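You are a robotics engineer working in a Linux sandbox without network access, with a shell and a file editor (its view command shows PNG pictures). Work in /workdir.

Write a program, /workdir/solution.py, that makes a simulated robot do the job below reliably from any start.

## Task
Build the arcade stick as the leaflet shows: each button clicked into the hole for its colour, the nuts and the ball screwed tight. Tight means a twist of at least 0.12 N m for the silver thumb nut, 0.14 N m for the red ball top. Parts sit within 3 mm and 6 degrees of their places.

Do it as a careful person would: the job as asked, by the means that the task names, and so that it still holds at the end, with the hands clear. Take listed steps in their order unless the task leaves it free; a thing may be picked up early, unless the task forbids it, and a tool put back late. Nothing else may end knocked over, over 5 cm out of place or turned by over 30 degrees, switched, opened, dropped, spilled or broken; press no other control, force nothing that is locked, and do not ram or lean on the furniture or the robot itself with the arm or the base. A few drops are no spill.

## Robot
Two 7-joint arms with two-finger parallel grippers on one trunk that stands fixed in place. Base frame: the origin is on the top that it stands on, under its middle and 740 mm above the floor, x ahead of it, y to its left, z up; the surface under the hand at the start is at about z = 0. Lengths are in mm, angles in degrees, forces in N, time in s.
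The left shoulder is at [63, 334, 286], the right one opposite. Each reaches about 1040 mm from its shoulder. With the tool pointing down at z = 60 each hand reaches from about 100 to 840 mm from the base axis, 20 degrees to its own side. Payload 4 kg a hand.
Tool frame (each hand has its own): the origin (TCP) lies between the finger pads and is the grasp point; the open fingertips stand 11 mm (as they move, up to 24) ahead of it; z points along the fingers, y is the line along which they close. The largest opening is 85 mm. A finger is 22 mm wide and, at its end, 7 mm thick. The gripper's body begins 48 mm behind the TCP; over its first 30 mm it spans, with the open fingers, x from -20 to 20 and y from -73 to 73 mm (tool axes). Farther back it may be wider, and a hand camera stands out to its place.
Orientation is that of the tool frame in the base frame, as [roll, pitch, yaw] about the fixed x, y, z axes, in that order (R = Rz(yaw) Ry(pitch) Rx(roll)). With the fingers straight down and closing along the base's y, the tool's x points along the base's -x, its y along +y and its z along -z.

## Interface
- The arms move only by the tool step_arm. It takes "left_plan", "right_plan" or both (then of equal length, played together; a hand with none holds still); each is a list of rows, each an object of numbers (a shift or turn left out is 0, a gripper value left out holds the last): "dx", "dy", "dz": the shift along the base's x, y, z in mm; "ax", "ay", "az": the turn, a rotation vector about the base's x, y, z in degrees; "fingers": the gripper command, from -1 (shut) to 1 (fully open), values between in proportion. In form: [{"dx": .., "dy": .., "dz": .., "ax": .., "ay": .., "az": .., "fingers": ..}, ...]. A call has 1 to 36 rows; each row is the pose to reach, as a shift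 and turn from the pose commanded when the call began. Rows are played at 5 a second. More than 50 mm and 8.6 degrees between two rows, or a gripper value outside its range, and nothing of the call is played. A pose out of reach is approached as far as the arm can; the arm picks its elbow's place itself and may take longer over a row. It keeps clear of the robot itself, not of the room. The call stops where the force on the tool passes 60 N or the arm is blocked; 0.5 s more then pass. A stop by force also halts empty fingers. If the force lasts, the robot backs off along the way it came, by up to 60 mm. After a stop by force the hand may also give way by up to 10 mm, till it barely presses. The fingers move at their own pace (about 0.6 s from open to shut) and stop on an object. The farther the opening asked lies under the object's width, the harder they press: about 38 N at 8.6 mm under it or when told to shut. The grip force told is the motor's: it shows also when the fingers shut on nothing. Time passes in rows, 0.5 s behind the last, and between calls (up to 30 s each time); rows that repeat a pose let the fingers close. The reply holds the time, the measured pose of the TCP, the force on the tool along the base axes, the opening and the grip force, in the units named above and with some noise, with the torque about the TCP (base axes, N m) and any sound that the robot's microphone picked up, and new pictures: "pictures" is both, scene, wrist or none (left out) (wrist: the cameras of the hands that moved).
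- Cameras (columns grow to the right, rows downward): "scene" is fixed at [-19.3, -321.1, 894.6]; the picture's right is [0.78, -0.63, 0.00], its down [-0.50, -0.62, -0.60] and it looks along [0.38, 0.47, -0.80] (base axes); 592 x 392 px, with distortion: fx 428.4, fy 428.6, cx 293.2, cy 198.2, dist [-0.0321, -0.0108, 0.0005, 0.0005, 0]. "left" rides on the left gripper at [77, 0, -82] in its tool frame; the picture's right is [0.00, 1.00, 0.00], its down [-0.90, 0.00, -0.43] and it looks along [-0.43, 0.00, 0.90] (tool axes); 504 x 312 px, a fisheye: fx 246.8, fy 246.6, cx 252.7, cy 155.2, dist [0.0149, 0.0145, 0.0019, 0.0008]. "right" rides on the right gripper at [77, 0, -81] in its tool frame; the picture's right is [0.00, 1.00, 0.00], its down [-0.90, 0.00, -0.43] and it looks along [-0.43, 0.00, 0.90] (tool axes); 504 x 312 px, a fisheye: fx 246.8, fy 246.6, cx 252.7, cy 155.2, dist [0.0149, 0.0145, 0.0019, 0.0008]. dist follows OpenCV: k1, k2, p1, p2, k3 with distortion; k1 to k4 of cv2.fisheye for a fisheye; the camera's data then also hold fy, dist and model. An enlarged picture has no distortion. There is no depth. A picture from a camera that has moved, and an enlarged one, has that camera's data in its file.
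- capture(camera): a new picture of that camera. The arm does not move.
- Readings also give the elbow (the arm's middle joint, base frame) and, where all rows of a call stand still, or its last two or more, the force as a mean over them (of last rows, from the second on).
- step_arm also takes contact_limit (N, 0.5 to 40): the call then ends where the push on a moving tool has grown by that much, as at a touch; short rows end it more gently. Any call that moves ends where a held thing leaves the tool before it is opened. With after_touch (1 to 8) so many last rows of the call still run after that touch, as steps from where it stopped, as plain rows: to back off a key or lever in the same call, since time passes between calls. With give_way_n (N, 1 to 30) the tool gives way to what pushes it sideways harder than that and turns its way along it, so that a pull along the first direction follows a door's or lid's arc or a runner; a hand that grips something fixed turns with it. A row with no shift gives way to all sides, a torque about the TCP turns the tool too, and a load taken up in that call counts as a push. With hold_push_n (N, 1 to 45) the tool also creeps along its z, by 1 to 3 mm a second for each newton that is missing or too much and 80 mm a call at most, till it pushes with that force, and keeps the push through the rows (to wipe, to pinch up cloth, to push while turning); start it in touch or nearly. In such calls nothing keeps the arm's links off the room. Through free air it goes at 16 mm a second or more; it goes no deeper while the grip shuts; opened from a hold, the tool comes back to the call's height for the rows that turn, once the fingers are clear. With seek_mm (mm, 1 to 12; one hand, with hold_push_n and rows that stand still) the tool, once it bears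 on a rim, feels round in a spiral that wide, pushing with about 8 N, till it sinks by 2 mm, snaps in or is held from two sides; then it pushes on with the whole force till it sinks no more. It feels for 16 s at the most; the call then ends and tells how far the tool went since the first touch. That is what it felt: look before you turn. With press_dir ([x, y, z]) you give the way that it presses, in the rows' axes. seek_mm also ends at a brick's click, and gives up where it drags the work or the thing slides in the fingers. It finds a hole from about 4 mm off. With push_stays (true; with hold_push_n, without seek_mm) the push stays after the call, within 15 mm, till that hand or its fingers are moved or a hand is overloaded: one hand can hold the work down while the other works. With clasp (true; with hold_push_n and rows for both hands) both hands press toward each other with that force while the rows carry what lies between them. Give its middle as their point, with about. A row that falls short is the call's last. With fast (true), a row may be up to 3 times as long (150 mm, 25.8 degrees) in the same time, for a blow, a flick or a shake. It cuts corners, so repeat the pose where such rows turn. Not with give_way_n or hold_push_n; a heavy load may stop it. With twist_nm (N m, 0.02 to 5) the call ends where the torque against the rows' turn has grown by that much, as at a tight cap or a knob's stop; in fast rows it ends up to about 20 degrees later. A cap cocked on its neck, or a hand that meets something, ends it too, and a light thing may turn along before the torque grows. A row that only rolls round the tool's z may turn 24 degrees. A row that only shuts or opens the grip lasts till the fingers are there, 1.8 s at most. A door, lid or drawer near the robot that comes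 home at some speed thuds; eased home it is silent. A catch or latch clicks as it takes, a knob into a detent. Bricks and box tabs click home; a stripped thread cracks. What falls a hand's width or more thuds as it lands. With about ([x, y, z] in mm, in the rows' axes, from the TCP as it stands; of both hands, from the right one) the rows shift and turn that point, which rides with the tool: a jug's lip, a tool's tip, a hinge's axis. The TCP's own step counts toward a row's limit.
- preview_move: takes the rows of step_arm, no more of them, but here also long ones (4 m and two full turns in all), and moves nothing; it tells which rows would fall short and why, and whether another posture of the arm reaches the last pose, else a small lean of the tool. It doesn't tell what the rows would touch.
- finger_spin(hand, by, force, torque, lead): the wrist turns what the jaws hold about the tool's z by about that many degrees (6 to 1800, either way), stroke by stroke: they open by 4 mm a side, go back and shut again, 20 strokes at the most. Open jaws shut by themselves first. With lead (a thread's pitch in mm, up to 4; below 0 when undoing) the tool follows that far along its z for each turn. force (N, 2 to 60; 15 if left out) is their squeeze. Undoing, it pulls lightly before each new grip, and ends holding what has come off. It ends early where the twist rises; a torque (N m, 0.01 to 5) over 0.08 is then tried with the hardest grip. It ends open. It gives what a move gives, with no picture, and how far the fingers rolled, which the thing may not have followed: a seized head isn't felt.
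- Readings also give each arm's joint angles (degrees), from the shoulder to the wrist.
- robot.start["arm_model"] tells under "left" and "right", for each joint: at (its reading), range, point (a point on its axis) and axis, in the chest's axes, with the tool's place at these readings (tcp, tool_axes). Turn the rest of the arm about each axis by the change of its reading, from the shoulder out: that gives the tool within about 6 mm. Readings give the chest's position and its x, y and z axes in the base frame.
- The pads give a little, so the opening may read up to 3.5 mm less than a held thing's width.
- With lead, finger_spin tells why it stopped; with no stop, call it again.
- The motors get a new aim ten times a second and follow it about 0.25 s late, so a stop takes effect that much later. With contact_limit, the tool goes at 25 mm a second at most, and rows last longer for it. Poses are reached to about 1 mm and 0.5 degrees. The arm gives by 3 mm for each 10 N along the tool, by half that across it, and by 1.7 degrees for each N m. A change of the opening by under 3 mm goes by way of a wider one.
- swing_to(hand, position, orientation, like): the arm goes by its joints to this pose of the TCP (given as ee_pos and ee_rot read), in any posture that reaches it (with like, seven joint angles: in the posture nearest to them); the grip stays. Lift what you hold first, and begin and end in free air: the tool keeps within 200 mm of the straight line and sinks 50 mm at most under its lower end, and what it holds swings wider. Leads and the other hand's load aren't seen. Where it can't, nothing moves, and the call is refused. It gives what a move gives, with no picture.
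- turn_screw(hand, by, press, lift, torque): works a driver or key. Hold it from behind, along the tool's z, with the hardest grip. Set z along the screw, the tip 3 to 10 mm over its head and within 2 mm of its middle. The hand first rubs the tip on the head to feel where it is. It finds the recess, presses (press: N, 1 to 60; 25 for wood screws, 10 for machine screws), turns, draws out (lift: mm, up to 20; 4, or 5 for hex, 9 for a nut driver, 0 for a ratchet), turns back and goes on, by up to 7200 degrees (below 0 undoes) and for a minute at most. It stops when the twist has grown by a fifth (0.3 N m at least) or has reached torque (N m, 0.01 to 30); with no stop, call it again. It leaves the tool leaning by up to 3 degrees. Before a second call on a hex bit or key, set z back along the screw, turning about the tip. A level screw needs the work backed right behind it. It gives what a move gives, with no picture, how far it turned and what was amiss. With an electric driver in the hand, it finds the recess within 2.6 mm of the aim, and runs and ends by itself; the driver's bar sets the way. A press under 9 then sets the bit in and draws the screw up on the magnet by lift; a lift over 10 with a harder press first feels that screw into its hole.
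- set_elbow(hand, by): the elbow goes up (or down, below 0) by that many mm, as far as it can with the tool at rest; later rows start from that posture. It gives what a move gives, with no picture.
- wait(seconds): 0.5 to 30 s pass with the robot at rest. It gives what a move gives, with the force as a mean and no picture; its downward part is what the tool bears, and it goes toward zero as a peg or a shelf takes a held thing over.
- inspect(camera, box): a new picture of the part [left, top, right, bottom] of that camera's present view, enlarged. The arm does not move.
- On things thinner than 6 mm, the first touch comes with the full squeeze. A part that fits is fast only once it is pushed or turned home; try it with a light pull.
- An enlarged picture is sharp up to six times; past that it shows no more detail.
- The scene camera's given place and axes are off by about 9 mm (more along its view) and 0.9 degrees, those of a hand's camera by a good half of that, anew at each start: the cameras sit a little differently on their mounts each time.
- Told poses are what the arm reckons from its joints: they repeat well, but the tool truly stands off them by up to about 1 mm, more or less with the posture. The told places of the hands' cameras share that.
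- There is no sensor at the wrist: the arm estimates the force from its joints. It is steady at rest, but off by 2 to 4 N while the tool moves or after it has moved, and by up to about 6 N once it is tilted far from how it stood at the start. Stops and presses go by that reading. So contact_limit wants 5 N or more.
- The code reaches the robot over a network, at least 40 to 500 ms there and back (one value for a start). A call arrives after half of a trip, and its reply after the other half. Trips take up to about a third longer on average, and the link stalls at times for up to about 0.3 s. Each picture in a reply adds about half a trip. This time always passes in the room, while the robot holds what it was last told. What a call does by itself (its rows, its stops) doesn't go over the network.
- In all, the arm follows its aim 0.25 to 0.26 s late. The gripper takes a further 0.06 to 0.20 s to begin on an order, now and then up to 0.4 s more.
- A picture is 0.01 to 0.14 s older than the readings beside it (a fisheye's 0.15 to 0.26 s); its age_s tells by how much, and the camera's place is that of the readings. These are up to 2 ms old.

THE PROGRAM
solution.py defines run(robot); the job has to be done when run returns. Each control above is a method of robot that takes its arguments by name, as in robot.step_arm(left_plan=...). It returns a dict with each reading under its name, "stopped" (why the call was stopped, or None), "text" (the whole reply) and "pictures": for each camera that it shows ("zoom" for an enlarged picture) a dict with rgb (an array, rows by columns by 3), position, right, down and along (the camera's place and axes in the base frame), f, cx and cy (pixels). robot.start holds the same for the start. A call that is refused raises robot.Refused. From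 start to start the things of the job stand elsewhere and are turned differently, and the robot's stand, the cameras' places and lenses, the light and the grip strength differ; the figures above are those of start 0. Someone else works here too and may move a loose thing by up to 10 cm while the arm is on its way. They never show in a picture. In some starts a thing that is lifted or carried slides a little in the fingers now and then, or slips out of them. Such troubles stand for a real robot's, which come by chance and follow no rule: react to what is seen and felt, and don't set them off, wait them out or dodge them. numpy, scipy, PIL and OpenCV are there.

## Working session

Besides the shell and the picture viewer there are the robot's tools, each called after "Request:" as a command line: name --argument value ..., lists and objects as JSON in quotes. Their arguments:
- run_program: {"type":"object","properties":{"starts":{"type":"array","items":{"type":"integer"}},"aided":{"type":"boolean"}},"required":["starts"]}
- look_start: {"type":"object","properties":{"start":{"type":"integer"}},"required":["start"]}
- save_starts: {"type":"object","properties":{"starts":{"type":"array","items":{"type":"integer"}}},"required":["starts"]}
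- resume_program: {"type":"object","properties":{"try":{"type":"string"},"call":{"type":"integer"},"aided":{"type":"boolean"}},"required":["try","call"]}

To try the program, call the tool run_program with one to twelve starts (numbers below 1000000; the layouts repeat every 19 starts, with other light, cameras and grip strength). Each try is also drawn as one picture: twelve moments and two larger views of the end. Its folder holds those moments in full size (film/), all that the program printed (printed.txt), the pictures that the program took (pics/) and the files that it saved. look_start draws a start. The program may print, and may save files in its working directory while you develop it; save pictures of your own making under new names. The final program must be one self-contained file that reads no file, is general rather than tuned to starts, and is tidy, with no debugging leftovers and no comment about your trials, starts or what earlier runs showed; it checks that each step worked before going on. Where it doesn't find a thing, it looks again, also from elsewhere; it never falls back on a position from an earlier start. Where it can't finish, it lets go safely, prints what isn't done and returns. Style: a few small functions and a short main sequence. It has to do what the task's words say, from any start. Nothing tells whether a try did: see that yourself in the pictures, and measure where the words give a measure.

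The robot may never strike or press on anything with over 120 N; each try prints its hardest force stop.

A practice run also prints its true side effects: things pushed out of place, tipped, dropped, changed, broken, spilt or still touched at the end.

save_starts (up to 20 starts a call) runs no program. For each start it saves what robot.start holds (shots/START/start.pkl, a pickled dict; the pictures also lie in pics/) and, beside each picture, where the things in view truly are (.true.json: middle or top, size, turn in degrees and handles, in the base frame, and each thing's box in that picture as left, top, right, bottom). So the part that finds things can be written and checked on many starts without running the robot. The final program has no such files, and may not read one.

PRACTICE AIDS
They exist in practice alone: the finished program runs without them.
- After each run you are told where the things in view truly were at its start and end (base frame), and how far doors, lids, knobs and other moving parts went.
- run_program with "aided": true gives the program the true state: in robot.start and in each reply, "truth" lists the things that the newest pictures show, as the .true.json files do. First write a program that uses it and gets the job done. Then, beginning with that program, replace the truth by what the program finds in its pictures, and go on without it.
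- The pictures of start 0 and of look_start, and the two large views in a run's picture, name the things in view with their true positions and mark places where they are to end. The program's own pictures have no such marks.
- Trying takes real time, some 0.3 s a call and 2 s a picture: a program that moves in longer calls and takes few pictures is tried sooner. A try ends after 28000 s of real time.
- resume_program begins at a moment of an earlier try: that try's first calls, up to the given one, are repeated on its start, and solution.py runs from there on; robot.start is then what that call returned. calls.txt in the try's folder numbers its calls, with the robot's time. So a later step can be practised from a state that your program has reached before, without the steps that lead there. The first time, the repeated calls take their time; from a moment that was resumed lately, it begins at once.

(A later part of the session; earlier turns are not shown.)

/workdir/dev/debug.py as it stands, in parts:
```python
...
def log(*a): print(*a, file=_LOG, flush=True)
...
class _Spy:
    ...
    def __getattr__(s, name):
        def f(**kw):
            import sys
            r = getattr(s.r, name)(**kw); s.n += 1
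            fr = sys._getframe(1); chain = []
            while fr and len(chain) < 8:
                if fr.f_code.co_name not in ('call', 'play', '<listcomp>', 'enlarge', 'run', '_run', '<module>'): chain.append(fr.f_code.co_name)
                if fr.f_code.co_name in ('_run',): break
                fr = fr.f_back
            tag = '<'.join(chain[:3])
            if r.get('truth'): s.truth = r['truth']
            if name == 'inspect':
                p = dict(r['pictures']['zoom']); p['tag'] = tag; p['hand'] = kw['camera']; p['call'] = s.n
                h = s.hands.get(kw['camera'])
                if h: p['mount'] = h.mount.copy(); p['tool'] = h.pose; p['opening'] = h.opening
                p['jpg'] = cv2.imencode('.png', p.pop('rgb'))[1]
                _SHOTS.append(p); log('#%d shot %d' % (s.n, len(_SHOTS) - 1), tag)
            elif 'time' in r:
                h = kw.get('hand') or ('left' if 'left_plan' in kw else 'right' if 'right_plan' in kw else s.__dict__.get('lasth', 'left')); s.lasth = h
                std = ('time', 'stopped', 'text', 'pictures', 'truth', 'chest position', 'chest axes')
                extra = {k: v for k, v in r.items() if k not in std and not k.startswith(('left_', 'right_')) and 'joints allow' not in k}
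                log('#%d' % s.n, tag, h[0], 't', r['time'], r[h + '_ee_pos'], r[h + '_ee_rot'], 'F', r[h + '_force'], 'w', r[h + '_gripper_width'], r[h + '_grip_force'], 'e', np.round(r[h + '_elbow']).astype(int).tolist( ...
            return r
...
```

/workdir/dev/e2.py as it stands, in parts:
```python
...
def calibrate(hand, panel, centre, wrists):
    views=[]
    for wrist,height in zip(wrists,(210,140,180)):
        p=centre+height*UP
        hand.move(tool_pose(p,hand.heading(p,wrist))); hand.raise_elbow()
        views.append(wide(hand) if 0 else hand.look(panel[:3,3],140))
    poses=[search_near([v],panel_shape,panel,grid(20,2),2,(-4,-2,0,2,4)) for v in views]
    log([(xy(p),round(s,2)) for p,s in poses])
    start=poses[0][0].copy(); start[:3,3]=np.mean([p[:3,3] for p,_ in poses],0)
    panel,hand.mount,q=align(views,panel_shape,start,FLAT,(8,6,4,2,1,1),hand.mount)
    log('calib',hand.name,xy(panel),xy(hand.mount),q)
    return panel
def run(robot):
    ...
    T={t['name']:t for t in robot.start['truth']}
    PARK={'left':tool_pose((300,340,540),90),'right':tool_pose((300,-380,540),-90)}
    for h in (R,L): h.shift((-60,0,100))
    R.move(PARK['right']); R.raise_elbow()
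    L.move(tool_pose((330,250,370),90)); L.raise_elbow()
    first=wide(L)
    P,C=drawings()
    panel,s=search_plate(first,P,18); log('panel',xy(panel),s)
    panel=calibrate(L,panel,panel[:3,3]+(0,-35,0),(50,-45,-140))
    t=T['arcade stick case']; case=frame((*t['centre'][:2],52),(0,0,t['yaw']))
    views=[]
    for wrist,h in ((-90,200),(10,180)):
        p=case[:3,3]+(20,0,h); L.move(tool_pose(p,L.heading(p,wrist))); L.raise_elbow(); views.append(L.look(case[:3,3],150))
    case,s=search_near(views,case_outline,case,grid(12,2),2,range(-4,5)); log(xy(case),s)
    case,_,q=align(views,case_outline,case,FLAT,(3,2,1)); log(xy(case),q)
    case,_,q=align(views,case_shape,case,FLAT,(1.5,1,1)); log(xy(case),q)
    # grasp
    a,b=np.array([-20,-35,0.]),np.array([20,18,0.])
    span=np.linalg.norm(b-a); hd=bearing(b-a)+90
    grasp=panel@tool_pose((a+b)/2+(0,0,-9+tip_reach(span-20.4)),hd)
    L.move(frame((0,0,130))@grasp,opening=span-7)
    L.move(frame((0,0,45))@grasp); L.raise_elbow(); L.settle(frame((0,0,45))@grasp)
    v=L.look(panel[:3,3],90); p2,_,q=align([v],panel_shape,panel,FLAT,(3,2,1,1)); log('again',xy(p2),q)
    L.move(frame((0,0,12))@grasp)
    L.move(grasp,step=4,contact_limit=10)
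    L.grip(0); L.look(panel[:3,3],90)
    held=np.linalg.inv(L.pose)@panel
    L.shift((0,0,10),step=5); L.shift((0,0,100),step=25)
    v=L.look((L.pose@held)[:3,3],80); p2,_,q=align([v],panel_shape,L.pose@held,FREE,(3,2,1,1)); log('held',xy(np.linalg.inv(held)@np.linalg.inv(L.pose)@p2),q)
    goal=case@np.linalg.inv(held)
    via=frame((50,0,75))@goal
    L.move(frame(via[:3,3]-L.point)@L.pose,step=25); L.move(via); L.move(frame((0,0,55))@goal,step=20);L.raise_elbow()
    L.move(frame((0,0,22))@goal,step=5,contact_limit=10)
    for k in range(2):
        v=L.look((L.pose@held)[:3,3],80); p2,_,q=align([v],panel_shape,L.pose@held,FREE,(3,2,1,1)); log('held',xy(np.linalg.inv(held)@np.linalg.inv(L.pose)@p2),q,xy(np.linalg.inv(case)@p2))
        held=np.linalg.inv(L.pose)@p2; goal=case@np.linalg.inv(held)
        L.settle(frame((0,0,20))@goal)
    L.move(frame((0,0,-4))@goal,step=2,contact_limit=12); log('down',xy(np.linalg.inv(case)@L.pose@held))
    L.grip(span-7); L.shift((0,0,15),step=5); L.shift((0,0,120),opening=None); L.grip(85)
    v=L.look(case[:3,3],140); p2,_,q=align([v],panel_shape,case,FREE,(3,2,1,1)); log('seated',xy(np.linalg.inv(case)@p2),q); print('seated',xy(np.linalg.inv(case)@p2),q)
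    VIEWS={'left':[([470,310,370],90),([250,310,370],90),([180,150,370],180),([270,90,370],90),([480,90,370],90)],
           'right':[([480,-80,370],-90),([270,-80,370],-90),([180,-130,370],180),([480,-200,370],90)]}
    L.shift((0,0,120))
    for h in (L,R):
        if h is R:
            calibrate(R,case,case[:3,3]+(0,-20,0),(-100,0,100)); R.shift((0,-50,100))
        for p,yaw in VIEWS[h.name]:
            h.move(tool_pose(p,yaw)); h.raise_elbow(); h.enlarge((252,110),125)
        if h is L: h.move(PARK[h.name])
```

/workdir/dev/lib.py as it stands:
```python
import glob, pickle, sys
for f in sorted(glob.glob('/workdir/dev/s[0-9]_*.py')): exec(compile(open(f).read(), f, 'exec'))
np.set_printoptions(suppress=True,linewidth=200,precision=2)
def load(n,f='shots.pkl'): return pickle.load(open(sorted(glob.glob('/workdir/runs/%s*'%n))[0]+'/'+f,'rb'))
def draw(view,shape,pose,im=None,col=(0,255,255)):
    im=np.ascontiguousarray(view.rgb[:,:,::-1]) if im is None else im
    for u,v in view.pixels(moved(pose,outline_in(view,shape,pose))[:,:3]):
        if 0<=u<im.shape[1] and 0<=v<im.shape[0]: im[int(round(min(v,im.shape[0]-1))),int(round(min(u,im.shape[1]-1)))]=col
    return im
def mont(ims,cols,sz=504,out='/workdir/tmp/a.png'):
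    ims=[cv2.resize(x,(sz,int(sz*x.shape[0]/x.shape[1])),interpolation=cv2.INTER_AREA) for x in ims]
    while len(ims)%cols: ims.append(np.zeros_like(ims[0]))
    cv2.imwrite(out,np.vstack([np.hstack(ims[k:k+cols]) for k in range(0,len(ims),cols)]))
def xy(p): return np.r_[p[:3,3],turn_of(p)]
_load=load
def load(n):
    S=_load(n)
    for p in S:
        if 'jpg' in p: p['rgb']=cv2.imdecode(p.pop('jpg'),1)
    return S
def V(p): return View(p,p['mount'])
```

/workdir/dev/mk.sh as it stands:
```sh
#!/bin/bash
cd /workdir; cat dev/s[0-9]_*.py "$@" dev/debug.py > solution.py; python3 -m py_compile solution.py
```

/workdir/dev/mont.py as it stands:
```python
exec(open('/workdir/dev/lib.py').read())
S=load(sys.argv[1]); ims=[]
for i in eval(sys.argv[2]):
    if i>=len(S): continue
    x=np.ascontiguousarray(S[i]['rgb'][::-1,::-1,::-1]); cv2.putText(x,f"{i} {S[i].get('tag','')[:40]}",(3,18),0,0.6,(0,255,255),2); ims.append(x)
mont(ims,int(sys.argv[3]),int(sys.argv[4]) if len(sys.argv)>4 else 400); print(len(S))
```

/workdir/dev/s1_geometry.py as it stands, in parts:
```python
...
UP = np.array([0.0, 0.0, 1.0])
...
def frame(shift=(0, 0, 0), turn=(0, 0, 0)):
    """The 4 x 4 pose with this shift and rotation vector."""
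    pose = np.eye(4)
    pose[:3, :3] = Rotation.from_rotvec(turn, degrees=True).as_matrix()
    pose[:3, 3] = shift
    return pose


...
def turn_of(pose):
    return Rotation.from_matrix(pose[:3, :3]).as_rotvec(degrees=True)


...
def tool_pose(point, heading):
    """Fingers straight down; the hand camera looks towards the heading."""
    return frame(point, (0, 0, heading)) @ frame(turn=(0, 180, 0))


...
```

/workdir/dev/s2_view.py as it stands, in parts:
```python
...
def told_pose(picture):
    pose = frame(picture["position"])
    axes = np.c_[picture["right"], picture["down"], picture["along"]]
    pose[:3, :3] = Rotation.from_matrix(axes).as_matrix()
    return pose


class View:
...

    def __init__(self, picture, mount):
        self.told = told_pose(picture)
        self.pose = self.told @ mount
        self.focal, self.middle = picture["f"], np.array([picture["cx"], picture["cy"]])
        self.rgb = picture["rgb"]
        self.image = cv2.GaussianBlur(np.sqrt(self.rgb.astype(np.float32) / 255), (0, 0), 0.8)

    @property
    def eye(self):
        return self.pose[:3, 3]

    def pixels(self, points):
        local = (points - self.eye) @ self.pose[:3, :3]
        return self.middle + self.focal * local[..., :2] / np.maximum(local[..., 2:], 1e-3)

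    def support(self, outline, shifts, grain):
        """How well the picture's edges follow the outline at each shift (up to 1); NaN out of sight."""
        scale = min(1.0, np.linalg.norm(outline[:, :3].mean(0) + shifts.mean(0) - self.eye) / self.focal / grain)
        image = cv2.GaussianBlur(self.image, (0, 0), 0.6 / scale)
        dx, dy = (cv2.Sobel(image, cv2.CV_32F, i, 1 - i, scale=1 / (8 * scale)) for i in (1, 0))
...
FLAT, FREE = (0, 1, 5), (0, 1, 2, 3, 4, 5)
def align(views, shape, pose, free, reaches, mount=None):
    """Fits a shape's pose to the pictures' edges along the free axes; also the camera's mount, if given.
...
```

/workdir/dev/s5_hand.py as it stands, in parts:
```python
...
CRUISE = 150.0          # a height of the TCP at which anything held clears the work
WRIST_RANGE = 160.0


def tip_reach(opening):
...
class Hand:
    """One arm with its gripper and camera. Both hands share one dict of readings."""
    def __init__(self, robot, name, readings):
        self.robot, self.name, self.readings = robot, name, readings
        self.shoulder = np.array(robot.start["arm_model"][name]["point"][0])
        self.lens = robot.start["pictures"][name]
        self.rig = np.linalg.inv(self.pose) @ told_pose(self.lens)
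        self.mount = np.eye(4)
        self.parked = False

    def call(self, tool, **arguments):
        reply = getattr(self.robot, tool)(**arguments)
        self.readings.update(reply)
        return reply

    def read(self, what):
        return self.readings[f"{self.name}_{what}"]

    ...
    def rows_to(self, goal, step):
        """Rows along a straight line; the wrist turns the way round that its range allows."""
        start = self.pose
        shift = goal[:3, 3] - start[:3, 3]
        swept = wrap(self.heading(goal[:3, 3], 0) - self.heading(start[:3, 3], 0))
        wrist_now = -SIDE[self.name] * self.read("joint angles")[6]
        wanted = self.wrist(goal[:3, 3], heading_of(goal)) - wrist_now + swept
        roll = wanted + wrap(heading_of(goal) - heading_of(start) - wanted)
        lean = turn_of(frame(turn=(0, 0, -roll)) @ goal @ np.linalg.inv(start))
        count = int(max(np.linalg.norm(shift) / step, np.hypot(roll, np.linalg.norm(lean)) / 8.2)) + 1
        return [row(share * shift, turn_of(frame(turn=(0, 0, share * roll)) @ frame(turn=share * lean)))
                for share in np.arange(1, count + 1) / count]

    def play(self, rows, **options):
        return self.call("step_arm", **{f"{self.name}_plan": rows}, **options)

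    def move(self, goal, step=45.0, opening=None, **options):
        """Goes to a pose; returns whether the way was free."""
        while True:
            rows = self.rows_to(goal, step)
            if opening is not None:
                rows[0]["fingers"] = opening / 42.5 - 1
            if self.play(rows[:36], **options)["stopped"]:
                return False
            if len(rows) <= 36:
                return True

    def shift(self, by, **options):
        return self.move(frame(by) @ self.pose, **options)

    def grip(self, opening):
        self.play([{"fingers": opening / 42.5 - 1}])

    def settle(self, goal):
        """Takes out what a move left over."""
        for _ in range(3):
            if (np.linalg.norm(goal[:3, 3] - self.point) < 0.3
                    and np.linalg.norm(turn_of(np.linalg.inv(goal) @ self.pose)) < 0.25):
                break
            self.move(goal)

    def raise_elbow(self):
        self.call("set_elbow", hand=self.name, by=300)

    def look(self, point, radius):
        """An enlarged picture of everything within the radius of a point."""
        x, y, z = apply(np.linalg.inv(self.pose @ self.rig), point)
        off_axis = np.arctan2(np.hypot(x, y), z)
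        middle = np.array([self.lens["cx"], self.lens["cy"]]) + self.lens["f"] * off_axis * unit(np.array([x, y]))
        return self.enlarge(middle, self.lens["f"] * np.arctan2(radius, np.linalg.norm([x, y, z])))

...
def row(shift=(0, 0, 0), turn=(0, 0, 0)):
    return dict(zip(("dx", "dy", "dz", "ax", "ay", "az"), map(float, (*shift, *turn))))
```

```bash
cd /workdir; cut -c1-230 runs/009*/log.txt | head -64; python3 dev/mont.py 009 "range(0,12)" 6 310
```

```text
#1 move<shift<_run_code r t 1.1 [389.5, -96.7, 382.1] [179.9, 0.2, -179.9] F [-0.4, -0.8, -1.9] w 85.3 0.0 e [163, -317, 694] j7 137  
#2 move<shift<_run_code l t 2.3 [458.5, 351.5, 395.6] [180.0, 0.3, 179.9] F [0.6, 1.5, -1.3] w 85.3 0.1 e [164, 238, 683] j7 -158  
#3 move<_run_code<_run_module_as_main r t 5.1 [299.4, -379.9, 540.4] [179.9, -0.4, 90.0] F [-1.2, -0.4, -1.7] w 85.3 0.0 e [26, -325, 705] j7 103  
#4 raise_elbow<_run_code<_run_module_as_main r t 5.9 [300.2, -379.3, 540.6] [-180.0, 0.0, 90.2] F [-0.6, 0.4, -2.1] w 85.3 0.1 e [26, -325, 705] j7 103  {'right hand out of reach, approached as far as the arm can': 'row 1'}
#5 move<_run_code<_run_module_as_main l t 13.1 [329.8, 250.3, 369.6] [-179.8, 0.0, -90.2] F [-0.7, 0.6, -0.6] w 85.3 0.1 e [42, 376, 704] j7 68  
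#6 raise_elbow<_run_code<_run_module_as_main l t 14.0 [330.1, 250.4, 369.7] [-179.9, -0.1, -90.0] F [-0.9, 1.2, -1.0] w 85.3 0.1 e [42, 376, 704] j7 68  {'left hand out of reach, approached as far as the arm can': 'row 1'}
#7 shot 0 wide<_run_code<_run_module_as_main
panel [328.03 380.95  18.     0.     0.     0.  ] 0.8597126603126526
#8 move<calibrate<_run_code l t 23.4 [327.4, 346.2, 228.6] [-179.9, -0.1, 53.5] F [0.0, 0.2, 1.6] w 85.3 0.0 e [62, 337, 707] j7 -50  
#9 raise_elbow<calibrate<_run_code l t 24.2 [327.4, 345.8, 228.8] [-179.9, -0.2, 53.3] F [-0.4, 0.3, 0.1] w 85.3 0.1 e [62, 337, 707] j7 -50  {'left hand out of reach, approached as far as the arm can': 'row 1'}
#10 shot 1 look<calibrate<_run_code
#11 move<calibrate<_run_code l t 27.4 [327.9, 345.6, 157.2] [179.8, 0.2, -41.7] F [-0.9, 1.0, 2.7] w 85.3 0.0 e [124, 304, 701] j7 55  
#12 raise_elbow<calibrate<_run_code l t 28.3 [328.2, 345.5, 157.5] [179.8, 0.1, -41.6] F [-0.8, 1.4, 2.5] w 85.3 0.0 e [124, 304, 701] j7 55  {'left hand out of reach, approached as far as the arm can': 'row 1'}
#13 shot 2 look<calibrate<_run_code
#14 move<calibrate<_run_code l t 31.4 [328.6, 345.8, 198.3] [180.0, 0.4, -136.7] F [-1.2, 0.7, -1.5] w 85.3 0.0 e [83, 329, 706] j7 142  
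#15 raise_elbow<calibrate<_run_code l t 32.2 [328.4, 345.8, 198.0] [180.0, 0.4, -136.6] F [-0.5, 0.8, -1.2] w 85.3 0.0 e [83, 328, 706] j7 142  {'left hand out of reach, approached as far as the arm can': 'row 1'}
#16 shot 3 look<calibrate<_run_code
[(array([330.03, 386.95,  18.  ,   0.  ,   0.  ,   0.  ]), np.float64(0.89)), (array([330.03, 380.95,  18.  ,   0.  ,   0.  ,   0.  ]), np.float64(0.84)), (array([324.03, 380.95,  18.  ,   0.  ,   0.  ,   0.  ]), np.float64(0.87))
calib left [324.2  383.42  18.     0.     0.     4.91] [-5.73  4.79  4.82  0.4   2.14 -4.67] 0.9221949221949222
#17 move<_run_code<_run_module_as_main l t 35.0 [291.0, 144.1, 251.6] [179.9, -0.3, -128.8] F [-0.8, 1.2, 0.4] w 85.3 0.1 e [77, 323, 706] j7 91  
#18 raise_elbow<_run_code<_run_module_as_main l t 35.9 [291.4, 144.3, 251.9] [-180.0, -0.4, -128.8] F [-0.2, 0.8, 0.8] w 85.3 0.1 e [77, 323, 706] j7 91  {'left hand out of reach, approached as far as the arm can': 'row 1'}
#19 shot 4 look<_run_code<_run_module_as_main
#20 move<_run_code<_run_module_as_main l t 39.1 [292.2, 144.1, 231.7] [179.8, 0.2, -28.4] F [1.3, 1.8, 0.0] w 85.3 0.1 e [86, 314, 706] j7 -9  
#21 raise_elbow<_run_code<_run_module_as_main l t 40.0 [292.2, 143.8, 232.2] [179.8, 0.2, -28.6] F [1.1, 2.3, -0.7] w 85.3 0.1 e [86, 314, 706] j7 -9  {'left hand out of reach, approached as far as the arm can': 'row 1'}
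#22 shot 5 look<_run_code<_run_module_as_main
[272. 142.  52.   0.   0. -86.] 0.9050622308328969
[272.2  142.15  52.     0.     0.   -85.09] 0.9295039164490861
[272.41 142.17  52.     0.     0.   -85.04] 0.6761363636363636
#23 move<_run_code<_run_module_as_main l t 43.4 [325.8, 374.6, 160.2] [-179.7, 0.1, -32.0] F [0.9, 4.0, 0.6] w 59.3 0.0 e [121, 316, 702] j7 49  
#24 move<_run_code<_run_module_as_main l t 44.5 [324.7, 375.3, 75.4] [179.8, 0.0, -32.3] F [1.1, 1.2, 0.0] w 59.3 0.1 e [220, 315, 675] j7 66  
#25 raise_elbow<_run_code<_run_module_as_main l t 45.4 [324.8, 375.2, 75.6] [179.8, -0.1, -32.3] F [0.4, 0.7, -0.4] w 59.3 0.1 e [219, 315, 675] j7 66  {'left hand out of reach, approached as far as the arm can': 'row 1'}
#26 move<settle<_run_code l t 46.9 [324.3, 375.8, 75.0] [179.8, -0.1, -32.3] F [-0.3, -1.2, -0.4] w 59.3 0.2 e [220, 316, 675] j7 66  
#27 move<settle<_run_code l t 47.7 [324.7, 375.1, 75.0] [-179.7, -0.1, -31.8] F [-0.1, -0.5, -1.6] w 59.3 0.0 e [219, 314, 675] j7 65  
#28 move<settle<_run_code l t 48.4 [325.4, 375.3, 75.2] [179.8, -0.1, -32.3] F [0.8, 1.4, -1.7] w 59.3 0.0 e [220, 315, 675] j7 66  
#29 shot 6 look<_run_code<_run_module_as_main
again [326.29 383.62  18.     0.     0.     4.94] 0.8620689655172413
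#30 move<_run_code<_run_module_as_main l t 49.4 [324.6, 374.2, 41.8] [179.9, 0.5, -32.3] F [-0.3, 0.0, -0.4] w 59.3 0.0 e [261, 327, 655] j7 70  
#31 move<_run_code<_run_module_as_main l t 50.8 [324.7, 374.9, 36.3] [-179.4, -0.1, -31.7] F [-0.9, 0.6, 1.7] w 59.5 0.2 e [266, 334, 653] j7 70 stopped in row 3 (left hand): the force on the tool changed by as much as was asked; 
#32 grip<_run_code<_run_module_as_main l t 52.5 [325.0, 375.7, 41.7] [-179.6, -0.4, -32.1] F [-2.1, 2.1, 20.7] w 0.0 27.7 e [259, 334, 656] j7 71  
#33 shot 7 look<_run_code<_run_module_as_main
#34 move<shift<_run_code l t 54.0 [324.4, 374.7, 43.4] [-179.7, -0.3, -32.1] F [-0.3, 1.4, 0.7] w 0.0 30.5 e [257, 332, 658] j7 70 stopped in row 3 (left hand): the held thing left the tool; the commanded pose is now the measured 
#35 move<shift<_run_code l t 55.6 [323.8, 375.4, 144.0] [-179.7, -0.4, -32.1] F [-0.7, 1.3, -1.4] w 0.0 30.5 e [135, 315, 700] j7 52  
#36 shot 8 look<_run_code<_run_module_as_main
held [-1.22  2.39 -3.62  0.03  3.03  1.7 ] 0.0967741935483871
#37 move<_run_code<_run_module_as_main l t 58.5 [314.6, 140.5, 150.1] [-179.6, -0.2, -32.1] F [-2.2, 2.6, -0.8] w 0.0 30.6 e [131, 248, 692] j7 3  
#38 move<_run_code<_run_module_as_main l t 61.2 [315.4, 141.7, 150.7] [-179.8, -0.4, -121.9] F [0.3, 1.0, -1.0] w 0.0 30.8 e [148, 273, 693] j7 87  
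#39 move<_run_code<_run_module_as_main l t 62.5 [264.1, 141.7, 131.4] [-179.6, -0.3, -122.1] F [-0.2, 2.2, -0.4] w 0.0 29.8 e [134, 274, 696] j7 80  
#40 raise_elbow<_run_code<_run_module_as_main l t 63.4 [264.3, 142.0, 131.5] [-179.6, -0.3, -122.3] F [-0.8, 2.3, -1.2] w 0.0 30.5 e [134, 274, 696] j7 80  {'left hand out of reach, approached as far as the arm can': 'row 1'}
#41 move<_run_code<_run_module_as_main l t 65.3 [264.5, 140.9, 97.6] [-179.8, -0.3, -121.8] F [-0.3, 1.3, 1.4] w 0.0 30.7 e [163, 248, 686] j7 79  
#42 shot 9 look<_run_code<_run_module_as_main
held [ 1.38  1.59 -1.43 -0.21  2.72  0.83] 0.0948905109489051 [ 1.7   1.32 20.45 -0.31  2.92  1.08]
#43 move<settle<_run_code l t 66.2 [262.9, 143.8, 97.4] [-177.3, -2.7, -122.8] F [0.5, 0.9, -0.7] w 0.0 30.8 e [162, 263, 689] j7 85  
#44 move<settle<_run_code l t 67.0 [262.7, 143.9, 96.4] [-177.8, -2.7, -123.3] F [0.6, 1.1, -1.1] w 0.0 30.9 e [165, 262, 688] j7 85  
#45 move<settle<_run_code l t 67.8 [263.3, 144.5, 97.1] [-177.8, -2.2, -122.8] F [0.4, -0.4, -0.3] w 0.0 30.6 e [162, 261, 688] j7 84  
#46 shot 10 look<_run_code<_run_module_as_main
held [-1.81  2.66 -5.41  2.21 -1.22 -0.38] 0.13309352517985612 [-2.47  3.26 14.71  2.34 -1.03 -0.26]
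#47 move<settle<_run_code l t 68.7 [261.5, 140.4, 102.8] [179.5, -2.7, -122.2] F [0.2, -0.1, 0.0] w 0.0 30.8 e [166, 260, 687] j7 84  
#48 move<settle<_run_code l t 69.4 [261.0, 142.1, 102.3] [179.9, -2.8, -122.7] F [1.3, -0.4, 0.5] w 0.0 29.9 e [165, 262, 688] j7 85  
#49 move<settle<_run_code l t 70.2 [262.3, 141.1, 103.7] [179.5, -2.7, -122.1] F [1.6, 0.8, -1.8] w 0.0 30.2 e [165, 261, 687] j7 84  
#50 move<_run_code<_run_module_as_main l t 73.4 [261.5, 141.2, 78.8] [179.9, -2.8, -122.7] F [-0.5, 0.3, 2.4] w 0.0 30.2 e [188, 245, 677] j7 84  
down [ 0.16  0.02 -4.03  0.16 -0.1  -0.26]
#51 grip<_run_code<_run_module_as_main l t 74.8 [261.3, 141.4, 78.6] [179.9, -2.8, -122.7] F [-0.3, 0.3, 2.0] w 60.1 0.1 e [188, 245, 677] j7 84  
#52 move<shift<_run_code l t 76.2 [261.7, 141.6, 94.0] [179.9, -2.8, -122.7] F [-0.2, 0.8, -0.5] w 60.1 0.0 e [173, 256, 684] j7 84  
#53 move<shift<_run_code l t 77.3 [261.2, 141.1, 214.3] [-179.8, -2.8, -122.7] F [0.4, 0.2, -0.6] w 60.1 0.1 e [78, 325, 706] j7 84  
24
```

View /workdir/tmp/a.png

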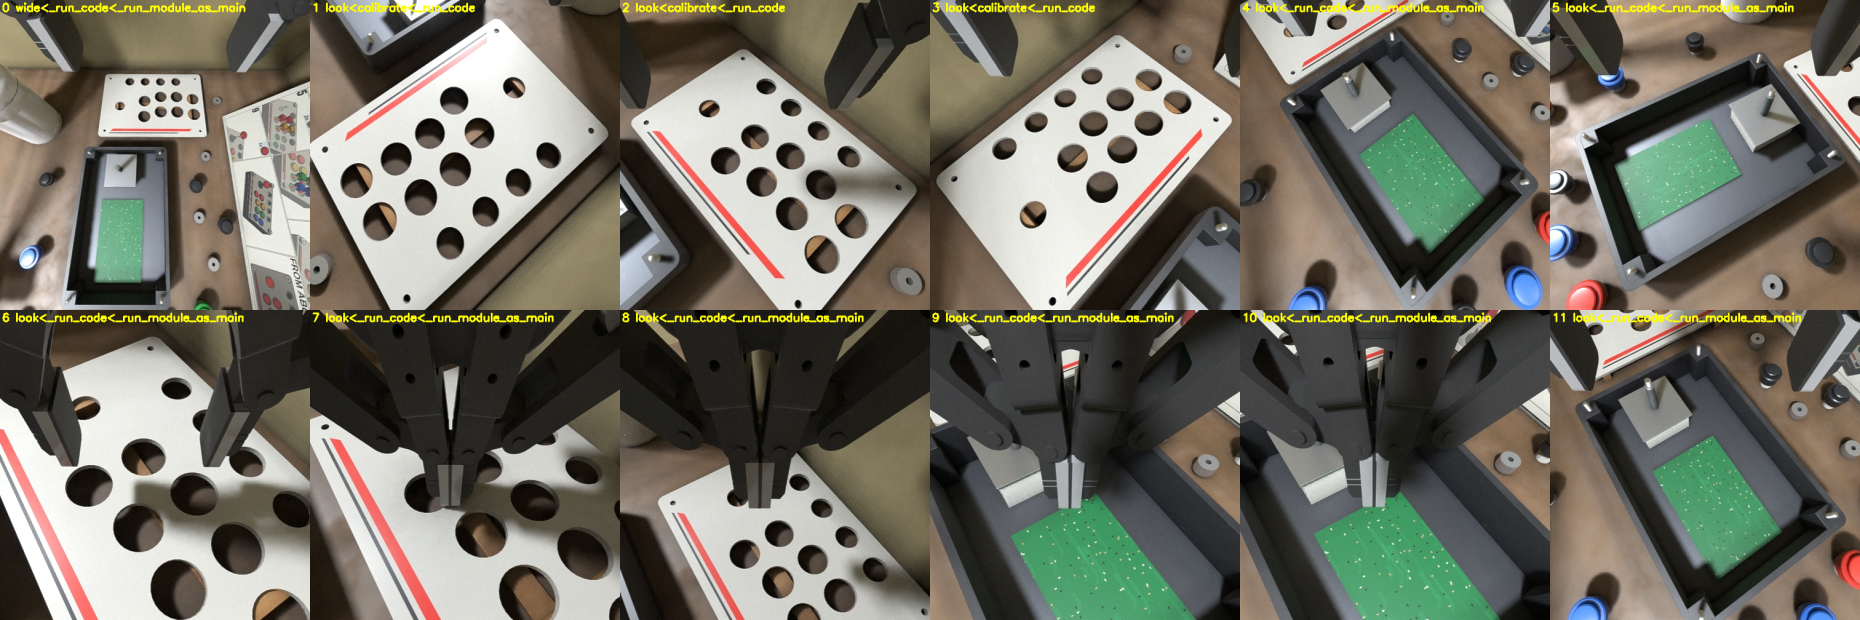

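```bash
cd /workdir; cat > dev/e3.py <<'E'
def run(robot):
    readings=dict(robot.start); L,R=Hand(robot,'left',readings),Hand(robot,'right',readings)
    L.mount=frame((0.37,4.23,4.74),(0.36,0.03,-0.31)); panel=frame((327.3,383.74,18),(0,0,0.08))
    L.move(tool_pose((330,340,200),150)); L.raise_elbow(); L.move(tool_pose((330,360,90),150))
    cmd=np.zeros(6); ref=None
    rng=np.random.default_rng(0)
    seq=[(0,0,0,0,0,0),(0,0,0,0,0,0),(.3,0,0,0,0,0),(.3,0,0,0,0,0),(0,.5,0,0,0,0),(0,0,-10,0,0,0),(0,0,-10,0,0,0),(0,0,0,0,0,.2),(0,0,0,0,0,.2),(0,0,0,.3,0,0),(0,0,0,-.3,0,0),(20,0,0,0,0,0),(-20,0,0,0,0,0),(0,0,40,0,0,0),(0,0,-40,0,0,0),'wait','elbow','grip','touch',(0,0,0,0,0,0)]
    for s in seq:
        if s=='wait': L.call('wait',seconds=1)
        elif s=='elbow': L.raise_elbow()
        elif s=='grip': L.grip(70)
        elif s=='touch': L.play([row((0,0,-3)),row((0,0,-6))],contact_limit=10); cmd[2]-=6
        else: L.play([row(s[:3],s[3:])]); cmd+=s
        v=L.look(L.point*[1,1,0]+[10,0,18],70)
        p,_,q=align([v],panel_shape,panel,FREE,(3,2,1,1))
        true=panel@np.linalg.inv(p)@v.told@np.linalg.inv(L.rig); told=v.told@np.linalg.inv(L.rig); rd=L.pose
        if ref is None: ref=(true,told,rd)
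        d=lambda a,b:np.r_[a[:3,3]-b[:3,3],turn_of(a@np.linalg.inv(b))]-cmd
        print(str(s).ljust(26),'pnp',d(true,ref[0]),'cam',d(told,ref[1]),'read',d(rd,ref[2]))
E
dev/mk.sh dev/e3.py
```

```text
(no output)
```

Request:
run_program --starts '[0]' --aided true

```text
start 0: the program ran to its end; ended at 27 s after 43 calls; force stops 0; side effects: none; picture: runs/010_start0/film.png
truly, at the start (base frame, mm): arcade stick case middle [272.0, 144.0, 47.0], turned -90.0 degrees; button panel middle [327.0, 384.0, 16.0], turned 0.0 degrees; lever sleeve middle [247.0, -98.0, 21.0], turned 10.0 degrees; dust disc middle [464.0, -70.0, 15.0], turned -90.0 degrees; silver thumb nut middle [489.0, 394.0, 7.0], turned -120.0 degrees; silver thumb nut middle [445.0, 256.0, 7.0], turned -66.0 degrees; silver thumb nut middle [420.0, 138.0, 7.0], turned 25.0 degrees; silver thumb nut middle [439.0, 65.0, 7.0], turned 164.0 degrees; red arcade button middle [344.0, -23.0, 17.0], turned -16.0 degrees; red arcade button middle [106.0, -22.0, 17.0], turned -165.0 degrees; yellow arcade button middle [159.0, -95.0, 17.0], turned -28.0 degrees; yellow arcade button middle [521.0, -184.0, 17.0], turned 141.0 degrees; green arcade button middle [412.0, 2.0, 17.0], turned -86.0 degrees; green arcade button middle [366.0, -99.0, 17.0], turned -173.0 degrees; blue arcade button middle [281.0, -35.0, 17.0], turned -69.0 degrees; blue arcade button middle [112.0, 79.0, 17.0], turned -4.0 degrees
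truly, at the end (base frame, mm): arcade stick case middle [272.0, 144.0, 47.0], turned -90.0 degrees; button panel middle [327.0, 384.0, 16.0], turned 0.0 degrees; lever sleeve middle [247.0, -98.0, 21.0], turned 10.0 degrees; dust disc middle [464.0, -70.0, 15.0], turned -90.0 degrees; silver thumb nut middle [489.0, 394.0, 7.0], turned -120.0 degrees; silver thumb nut middle [445.0, 256.0, 7.0], turned -66.0 degrees; silver thumb nut middle [420.0, 138.0, 7.0], turned 25.0 degrees; silver thumb nut middle [439.0, 65.0, 7.0], turned 164.0 degrees; red arcade button middle [344.0, -23.0, 17.0], turned -16.0 degrees; red arcade button middle [106.0, -22.0, 17.0], turned -165.0 degrees; yellow arcade button middle [159.0, -95.0, 17.0], turned -28.0 degrees; yellow arcade button middle [521.0, -184.0, 17.0], turned 141.0 degrees; green arcade button middle [412.0, 2.0, 17.0], turned -86.0 degrees; green arcade button middle [366.0, -99.0, 17.0], turned -173.0 degrees; blue arcade button middle [281.0, -35.0, 17.0], turned -69.0 degrees; blue arcade button middle [112.0, 79.0, 17.0], turned -4.0 degrees
.1  -1.23  0.01  0.05  0.01] read [ 0.5  0.2 -0.9 -0.   0.  -0.1]
(0, 0.5, 0, 0, 0, 0)       pnp [ 0.33 -0.42 -0.87 -0.03 -0.03 -0.01] cam [ 0.27 -0.62 -0.99 -0.    0.01  0.01] read [ 0.4 -0.3 -0.8 -0.   0.  -0.1]
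(0, 0, -10, 0, 0, 0)       pnp [-0.13  0.05 -0.67  0.    0.13 -0.01] cam [ 0.03 -0.12 -0.35  0.    0.04  0.02] read [-0.1  0.2 -0.3 -0.   0.  -0.1]
(0, 0, -10, 0, 0, 0)       pnp [ 0.01  0.07 -0.5  -0.02  0.13 -0.  ] cam [ 0.14  0.02 -0.44  0.02  0.04  0.  ] read [ 0.6  0.1 -0.1 -0.   0.  -0.1]
(0, 0, 0, 0, 0, 0.2)       pnp [-0.13  0.15 -0.51 -0.05  0.02 -0.19] cam [-0.14 -0.03 -0.48 -0.    0.02 -0.18] read [ 0.2  0.  -0.3 -0.   0.  -0.3]
(0, 0, 0, 0, 0, 0.2)       pnp [-0.14  0.16 -0.52 -0.04  0.02 -0.39] cam [-0.15 -0.03 -0.47 -0.    0.03 -0.38] read [ 0.2  0.  -0.3 -0.   0.  -0.5]
(0, 0, 0, 0.3, 0, 0)       pnp [ 0.02  0.4  -0.37  0.35  0.05  0.21] cam [ 0.02 -0.08 -0.63  0.15  0.06 -0.12] read [ 0.2   0.2  -0.3   0.2   0.06 -0.1 ]
(0, 0, 0, -0.3, 0, 0)      pnp [ 0.17  0.11 -0.3   0.4   0.01 -0.08] cam [ 0.27 -0.06 -0.4   0.43  0.01 -0.07] read [ 0.5   0.    0.    0.45 -0.03 -0.1 ]
(20, 0, 0, 0, 0, 0)        pnp [-0.38  0.41 -0.18  0.38  0.15 -0.06] cam [ 0.21 -0.21 -0.49  0.43  0.1  -0.04] read [ 0.2   0.3  -0.4   0.5   0.06 -0.1 ]
(-20, 0, 0, 0, 0, 0)       pnp [ 1.16 -0.08 -0.36  0.41 -0.16 -0.17] cam [ 0.5  -0.39 -0.52  0.41 -0.08 -0.08] read [ 0.8  -0.1  -0.3   0.4  -0.11 -0.2 ]
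(0, 0, 40, 0, 0, 0)        pnp [-0.36  0.9   0.18  0.27 -0.29 -0.06] cam [-0.65  0.66 -0.6   0.4  -0.06 -0.04] read [-0.4   0.5  -0.4   0.4  -0.11 -0.1 ]
(0, 0, -40, 0, 0, 0)       pnp [ 0.12  0.64 -1.27  0.53  0.25 -0.04] cam [ 0.19 -0.25 -0.68  0.27  0.12 -0.19] read [ 0.3   0.1  -0.6   0.32  0.16 -0.2 ]
wait                       pnp [ 0.35  0.33 -0.19  0.18  0.02 -0.14] cam [ 0.27 -0.1  -0.52  0.22  0.03 -0.13] read [ 0.5   0.3  -0.1   0.22 -0.01 -0.2 ]
elbow                      pnp [ 0.35  0.31 -0.19  0.19  0.02 -0.14] cam [ 0.27 -0.1  -0.51  0.22  0.04 -0.13] read [ 0.5   0.3  -0.1   0.22 -0.01 -0.2 ]
grip                       pnp [ 0.34  0.3  -0.18  0.19  0.01 -0.14] cam [ 0.16 -0.1  -0.51  0.22  0.04 -0.13] read [ 0.5   0.3  -0.1   0.22 -0.01 -0.2 ]
touch                      pnp [ 0.27  0.1  -0.63  0.19  0.07 -0.09] cam [ 0.12 -0.13 -0.99  0.22  0.05 -0.1 ] read [ 0.5   0.   -0.9   0.22 -0.01 -0.2 ]
(0, 0, 0, 0, 0, 0)         pnp [ 0.43  0.03 -0.72  0.21  0.01 -0.13] cam [ 0.19 -0.01 -0.94  0.22  0.02 -0.12] read [ 0.6   0.1  -0.8   0.22 -0.01 -0.2 ]
```

```bash
cd /workdir; cut -c1-200 runs/010*/printed.txt | head -12
```

```text
(0, 0, 0, 0, 0, 0)         pnp [0. 0. 0. 0. 0. 0.] cam [ 0.  0.  0. -0. -0.  0.] read [ 0.  0.  0. -0. -0. -0.]
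(0, 0, 0, 0, 0, 0)         pnp [ 0.01  0.01 -0.03 -0.    0.01 -0.01] cam [-0.01  0.01  0.01  0.    0.01 -0.  ] read [ 0.   0.   0.  -0.   0.  -0.1]
(0.3, 0, 0, 0, 0, 0)       pnp [-0.29  0.01 -0.04  0.    0.01 -0.01] cam [-0.31  0.01  0.01  0.    0.01 -0.  ] read [-0.3  0.   0.  -0.   0.  -0.1]
(0.3, 0, 0, 0, 0, 0)       pnp [ 0.94  0.13  0.06 -0.03 -0.03 -0.01] cam [ 0.22 -0.1  -1.23  0.01  0.05  0.01] read [ 0.5  0.2 -0.9 -0.   0.  -0.1]
(0, 0.5, 0, 0, 0, 0)       pnp [ 0.33 -0.42 -0.87 -0.03 -0.03 -0.01] cam [ 0.27 -0.62 -0.99 -0.    0.01  0.01] read [ 0.4 -0.3 -0.8 -0.   0.  -0.1]
(0, 0, -10, 0, 0, 0)       pnp [-0.13  0.05 -0.67  0.    0.13 -0.01] cam [ 0.03 -0.12 -0.35  0.    0.04  0.02] read [-0.1  0.2 -0.3 -0.   0.  -0.1]
(0, 0, -10, 0, 0, 0)       pnp [ 0.01  0.07 -0.5  -0.02  0.13 -0.  ] cam [ 0.14  0.02 -0.44  0.02  0.04  0.  ] read [ 0.6  0.1 -0.1 -0.   0.  -0.1]
(0, 0, 0, 0, 0, 0.2)       pnp [-0.13  0.15 -0.51 -0.05  0.02 -0.19] cam [-0.14 -0.03 -0.48 -0.    0.02 -0.18] read [ 0.2  0.  -0.3 -0.   0.  -0.3]
(0, 0, 0, 0, 0, 0.2)       pnp [-0.14  0.16 -0.52 -0.04  0.02 -0.39] cam [-0.15 -0.03 -0.47 -0.    0.03 -0.38] read [ 0.2  0.  -0.3 -0.   0.  -0.5]
(0, 0, 0, 0.3, 0, 0)       pnp [ 0.02  0.4  -0.37  0.35  0.05  0.21] cam [ 0.02 -0.08 -0.63  0.15  0.06 -0.12] read [ 0.2   0.2  -0.3   0.2   0.06 -0.1 ]
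(0, 0, 0, -0.3, 0, 0)      pnp [ 0.17  0.11 -0.3   0.4   0.01 -0.08] cam [ 0.27 -0.06 -0.4   0.43  0.01 -0.07] read [ 0.5   0.    0.    0.45 -0.03 -0.1 ]
(20, 0, 0, 0, 0, 0)        pnp [-0.38  0.41 -0.18  0.38  0.15 -0.06] cam [ 0.21 -0.21 -0.49  0.43  0.1  -0.04] read [ 0.2   0.3  -0.4   0.5   0.06 -0.1 ]
```

```bash
cd /workdir; python3 - <<'E'
s=open('dev/s5_hand.py').read()
s=s.replace("WRIST_RANGE = 160.0\n","WRIST_RANGE = 160.0\nCAMERA_IN_TOOL = frame((76.8, 0, -82.1), (0, -25.5, 0)) @ frame(turn=(0, 0, 90))\n")
s=s.replace("        self.rig = np.linalg.inv(self.pose) @ told_pose(self.lens)\n","        self.aim = self.pose\n")
s=s.replace("self.pose @ self.rig","self.pose @ CAMERA_IN_TOOL")
s=s.replace("        start = self.pose\n","        start = self.aim\n")
a=s.index("    def play("); b=s.index("    def raise_elbow")
s=s[:a]+'''    def play(self, rows, **options):
        """Plays rows and keeps track of the commanded pose, which is steadier than the readings."""
        reply = self.call("step_arm", **{f"{self.name}_plan": rows}, **options)
        last = [rows[-1].get(key, 0) for key in ("dx", "dy", "dz", "ax", "ay", "az")]
        aim = frame(self.aim[:3, 3] + last[:3], last[3:]) @ frame(turn=turn_of(self.aim))
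        lag = np.linalg.inv(aim) @ self.pose
        followed = not reply["stopped"] and np.linalg.norm(lag[:3, 3]) < 2 and np.linalg.norm(turn_of(lag)) < 1
        self.aim = aim @ frame(0.3 * lag[:3, 3], 0.3 * turn_of(lag)) if followed else self.pose
        return reply

    def move(self, goal, step=45.0, opening=None, **options):
        """Goes to a pose; returns whether the way was free."""
        while True:
            rows = self.rows_to(goal, step)
            if opening is not None:
                rows[0]["fingers"] = opening / 42.5 - 1
            if self.play(rows[:36], **options)["stopped"]:
                return False
            if len(rows) <= 36:
                return True

    def shift(self, by, **options):
        return self.move(frame(by) @ self.aim, **options)

    def grip(self, opening):
        self.play([{"fingers": opening / 42.5 - 1}])

'''+s[b:]
open('dev/s5_hand.py','w').write(s)
s=open('dev/s2_view.py').read()
s=s.replace('''    def pixels(self''','''    @property
    def tool(self):
        return self.told @ np.linalg.inv(CAMERA_IN_TOOL)

    def pixels(self''')
open('dev/s2_view.py','w').write(s)
s=open('dev/e2.py').read()
s=s.replace('''    for wrist,height in zip(wrists,(210,140,180)):
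        p=centre+height*UP
''','''    for wrist,height,side in zip(wrists,(200,140,200,150),(-60,50,-50,60)):
        p=centre+height*UP+side*panel[:3,0]
''').replace("(50,-45,-140)","(50,-10,-75,-140)").replace("(-100,0,100)","(-120,-40,40,120)").replace("hand.look(panel[:3,3],140)","hand.look(panel[:3,3]+side*0.4*panel[:3,0],130)")
s=s.replace("; L.settle(frame((0,0,45))@grasp)","").replace("L.settle(frame((0,0,20))@goal)","L.move(frame((0,0,20))@goal)").replace("held=np.linalg.inv(L.pose)@p2","held=np.linalg.inv(v.tool)@p2").replace("log([(xy(p),round(s,2)) for p,s in poses])","log([round(float(s),2) for p,s in poses])")
open('dev/e2.py','w').write(s)
s=open('dev/debug.py').read()
s=s.replace("'_run', '<module>')","'_run', '<module>', '_run_code', '_run_module_as_main')").replace("and 'joints allow' not in k","and 'joints allow' not in k and not (name == 'set_elbow' and 'out of reach' in k)")
s=s.replace("log('#%d' % s.n, tag,","if name != 'set_elbow' or extra: log('#%d' % s.n, tag,")
open('dev/debug.py','w').write(s)
E
python3 -c "
exec(open('/workdir/dev/lib.py').read()); print(CAMERA_IN_TOOL)"; dev/mk.sh dev/e2.py
```

```text
[[  0.    -0.9   -0.43  76.8 ]
 [  1.     0.     0.     0.  ]
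 [  0.    -0.43   0.9  -82.1 ]
 [  0.     0.     0.     1.  ]]
```

Request:
run_program --starts '[0]' --aided true

```text
start 0: the program ran to its end; ended at 131 s after 93 calls; force stops 0; side effects: none; picture: runs/011_start0/film.png
truly, at the start (base frame, mm): arcade stick case middle [272.0, 144.0, 47.0], turned -90.0 degrees; button panel middle [327.0, 384.0, 16.0], turned 0.0 degrees; lever sleeve middle [247.0, -98.0, 21.0], turned 10.0 degrees; dust disc middle [464.0, -70.0, 15.0], turned -90.0 degrees; silver thumb nut middle [489.0, 394.0, 7.0], turned -120.0 degrees; silver thumb nut middle [445.0, 256.0, 7.0], turned -66.0 degrees; silver thumb nut middle [420.0, 138.0, 7.0], turned 25.0 degrees; silver thumb nut middle [439.0, 65.0, 7.0], turned 164.0 degrees; red arcade button middle [344.0, -23.0, 17.0], turned -16.0 degrees; red arcade button middle [106.0, -22.0, 17.0], turned -165.0 degrees; yellow arcade button middle [159.0, -95.0, 17.0], turned -28.0 degrees; yellow arcade button middle [521.0, -184.0, 17.0], turned 141.0 degrees; green arcade button middle [412.0, 2.0, 17.0], turned -86.0 degrees; green arcade button middle [366.0, -99.0, 17.0], turned -173.0 degrees; blue arcade button middle [281.0, -35.0, 17.0], turned -69.0 degrees; blue arcade button middle [112.0, 79.0, 17.0], turned -4.0 degrees
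truly, at the end (base frame, mm): arcade stick case middle [272.0, 144.0, 47.0], turned -90.0 degrees; button panel middle [272.0, 143.0, 50.0], turned -90.0 degrees; lever sleeve middle [247.0, -98.0, 21.0], turned 10.0 degrees; dust disc middle [464.0, -70.0, 15.0], turned -90.0 degrees; silver thumb nut middle [489.0, 394.0, 7.0], turned -120.0 degrees; silver thumb nut middle [445.0, 256.0, 7.0], turned -66.0 degrees; silver thumb nut middle [420.0, 138.0, 7.0], turned 25.0 degrees; silver thumb nut middle [439.0, 65.0, 7.0], turned 164.0 degrees; red arcade button middle [344.0, -23.0, 17.0], turned -16.0 degrees; red arcade button middle [106.0, -22.0, 17.0], turned -165.0 degrees; yellow arcade button middle [159.0, -95.0, 17.0], turned -28.0 degrees; yellow arcade button middle [521.0, -184.0, 17.0], turned 141.0 degrees; green arcade button middle [412.0, 2.0, 17.0], turned -86.0 degrees; green arcade button middle [366.0, -99.0, 17.0], turned -173.0 degrees; blue arcade button middle [281.0, -35.0, 17.0], turned -69.0 degrees; blue arcade button middle [112.0, 79.0, 17.0], turned -4.0 degrees
seated [ 0.33  0.5  -1.39 -1.86 -0.27  0.11] 0.6666666666666666
```

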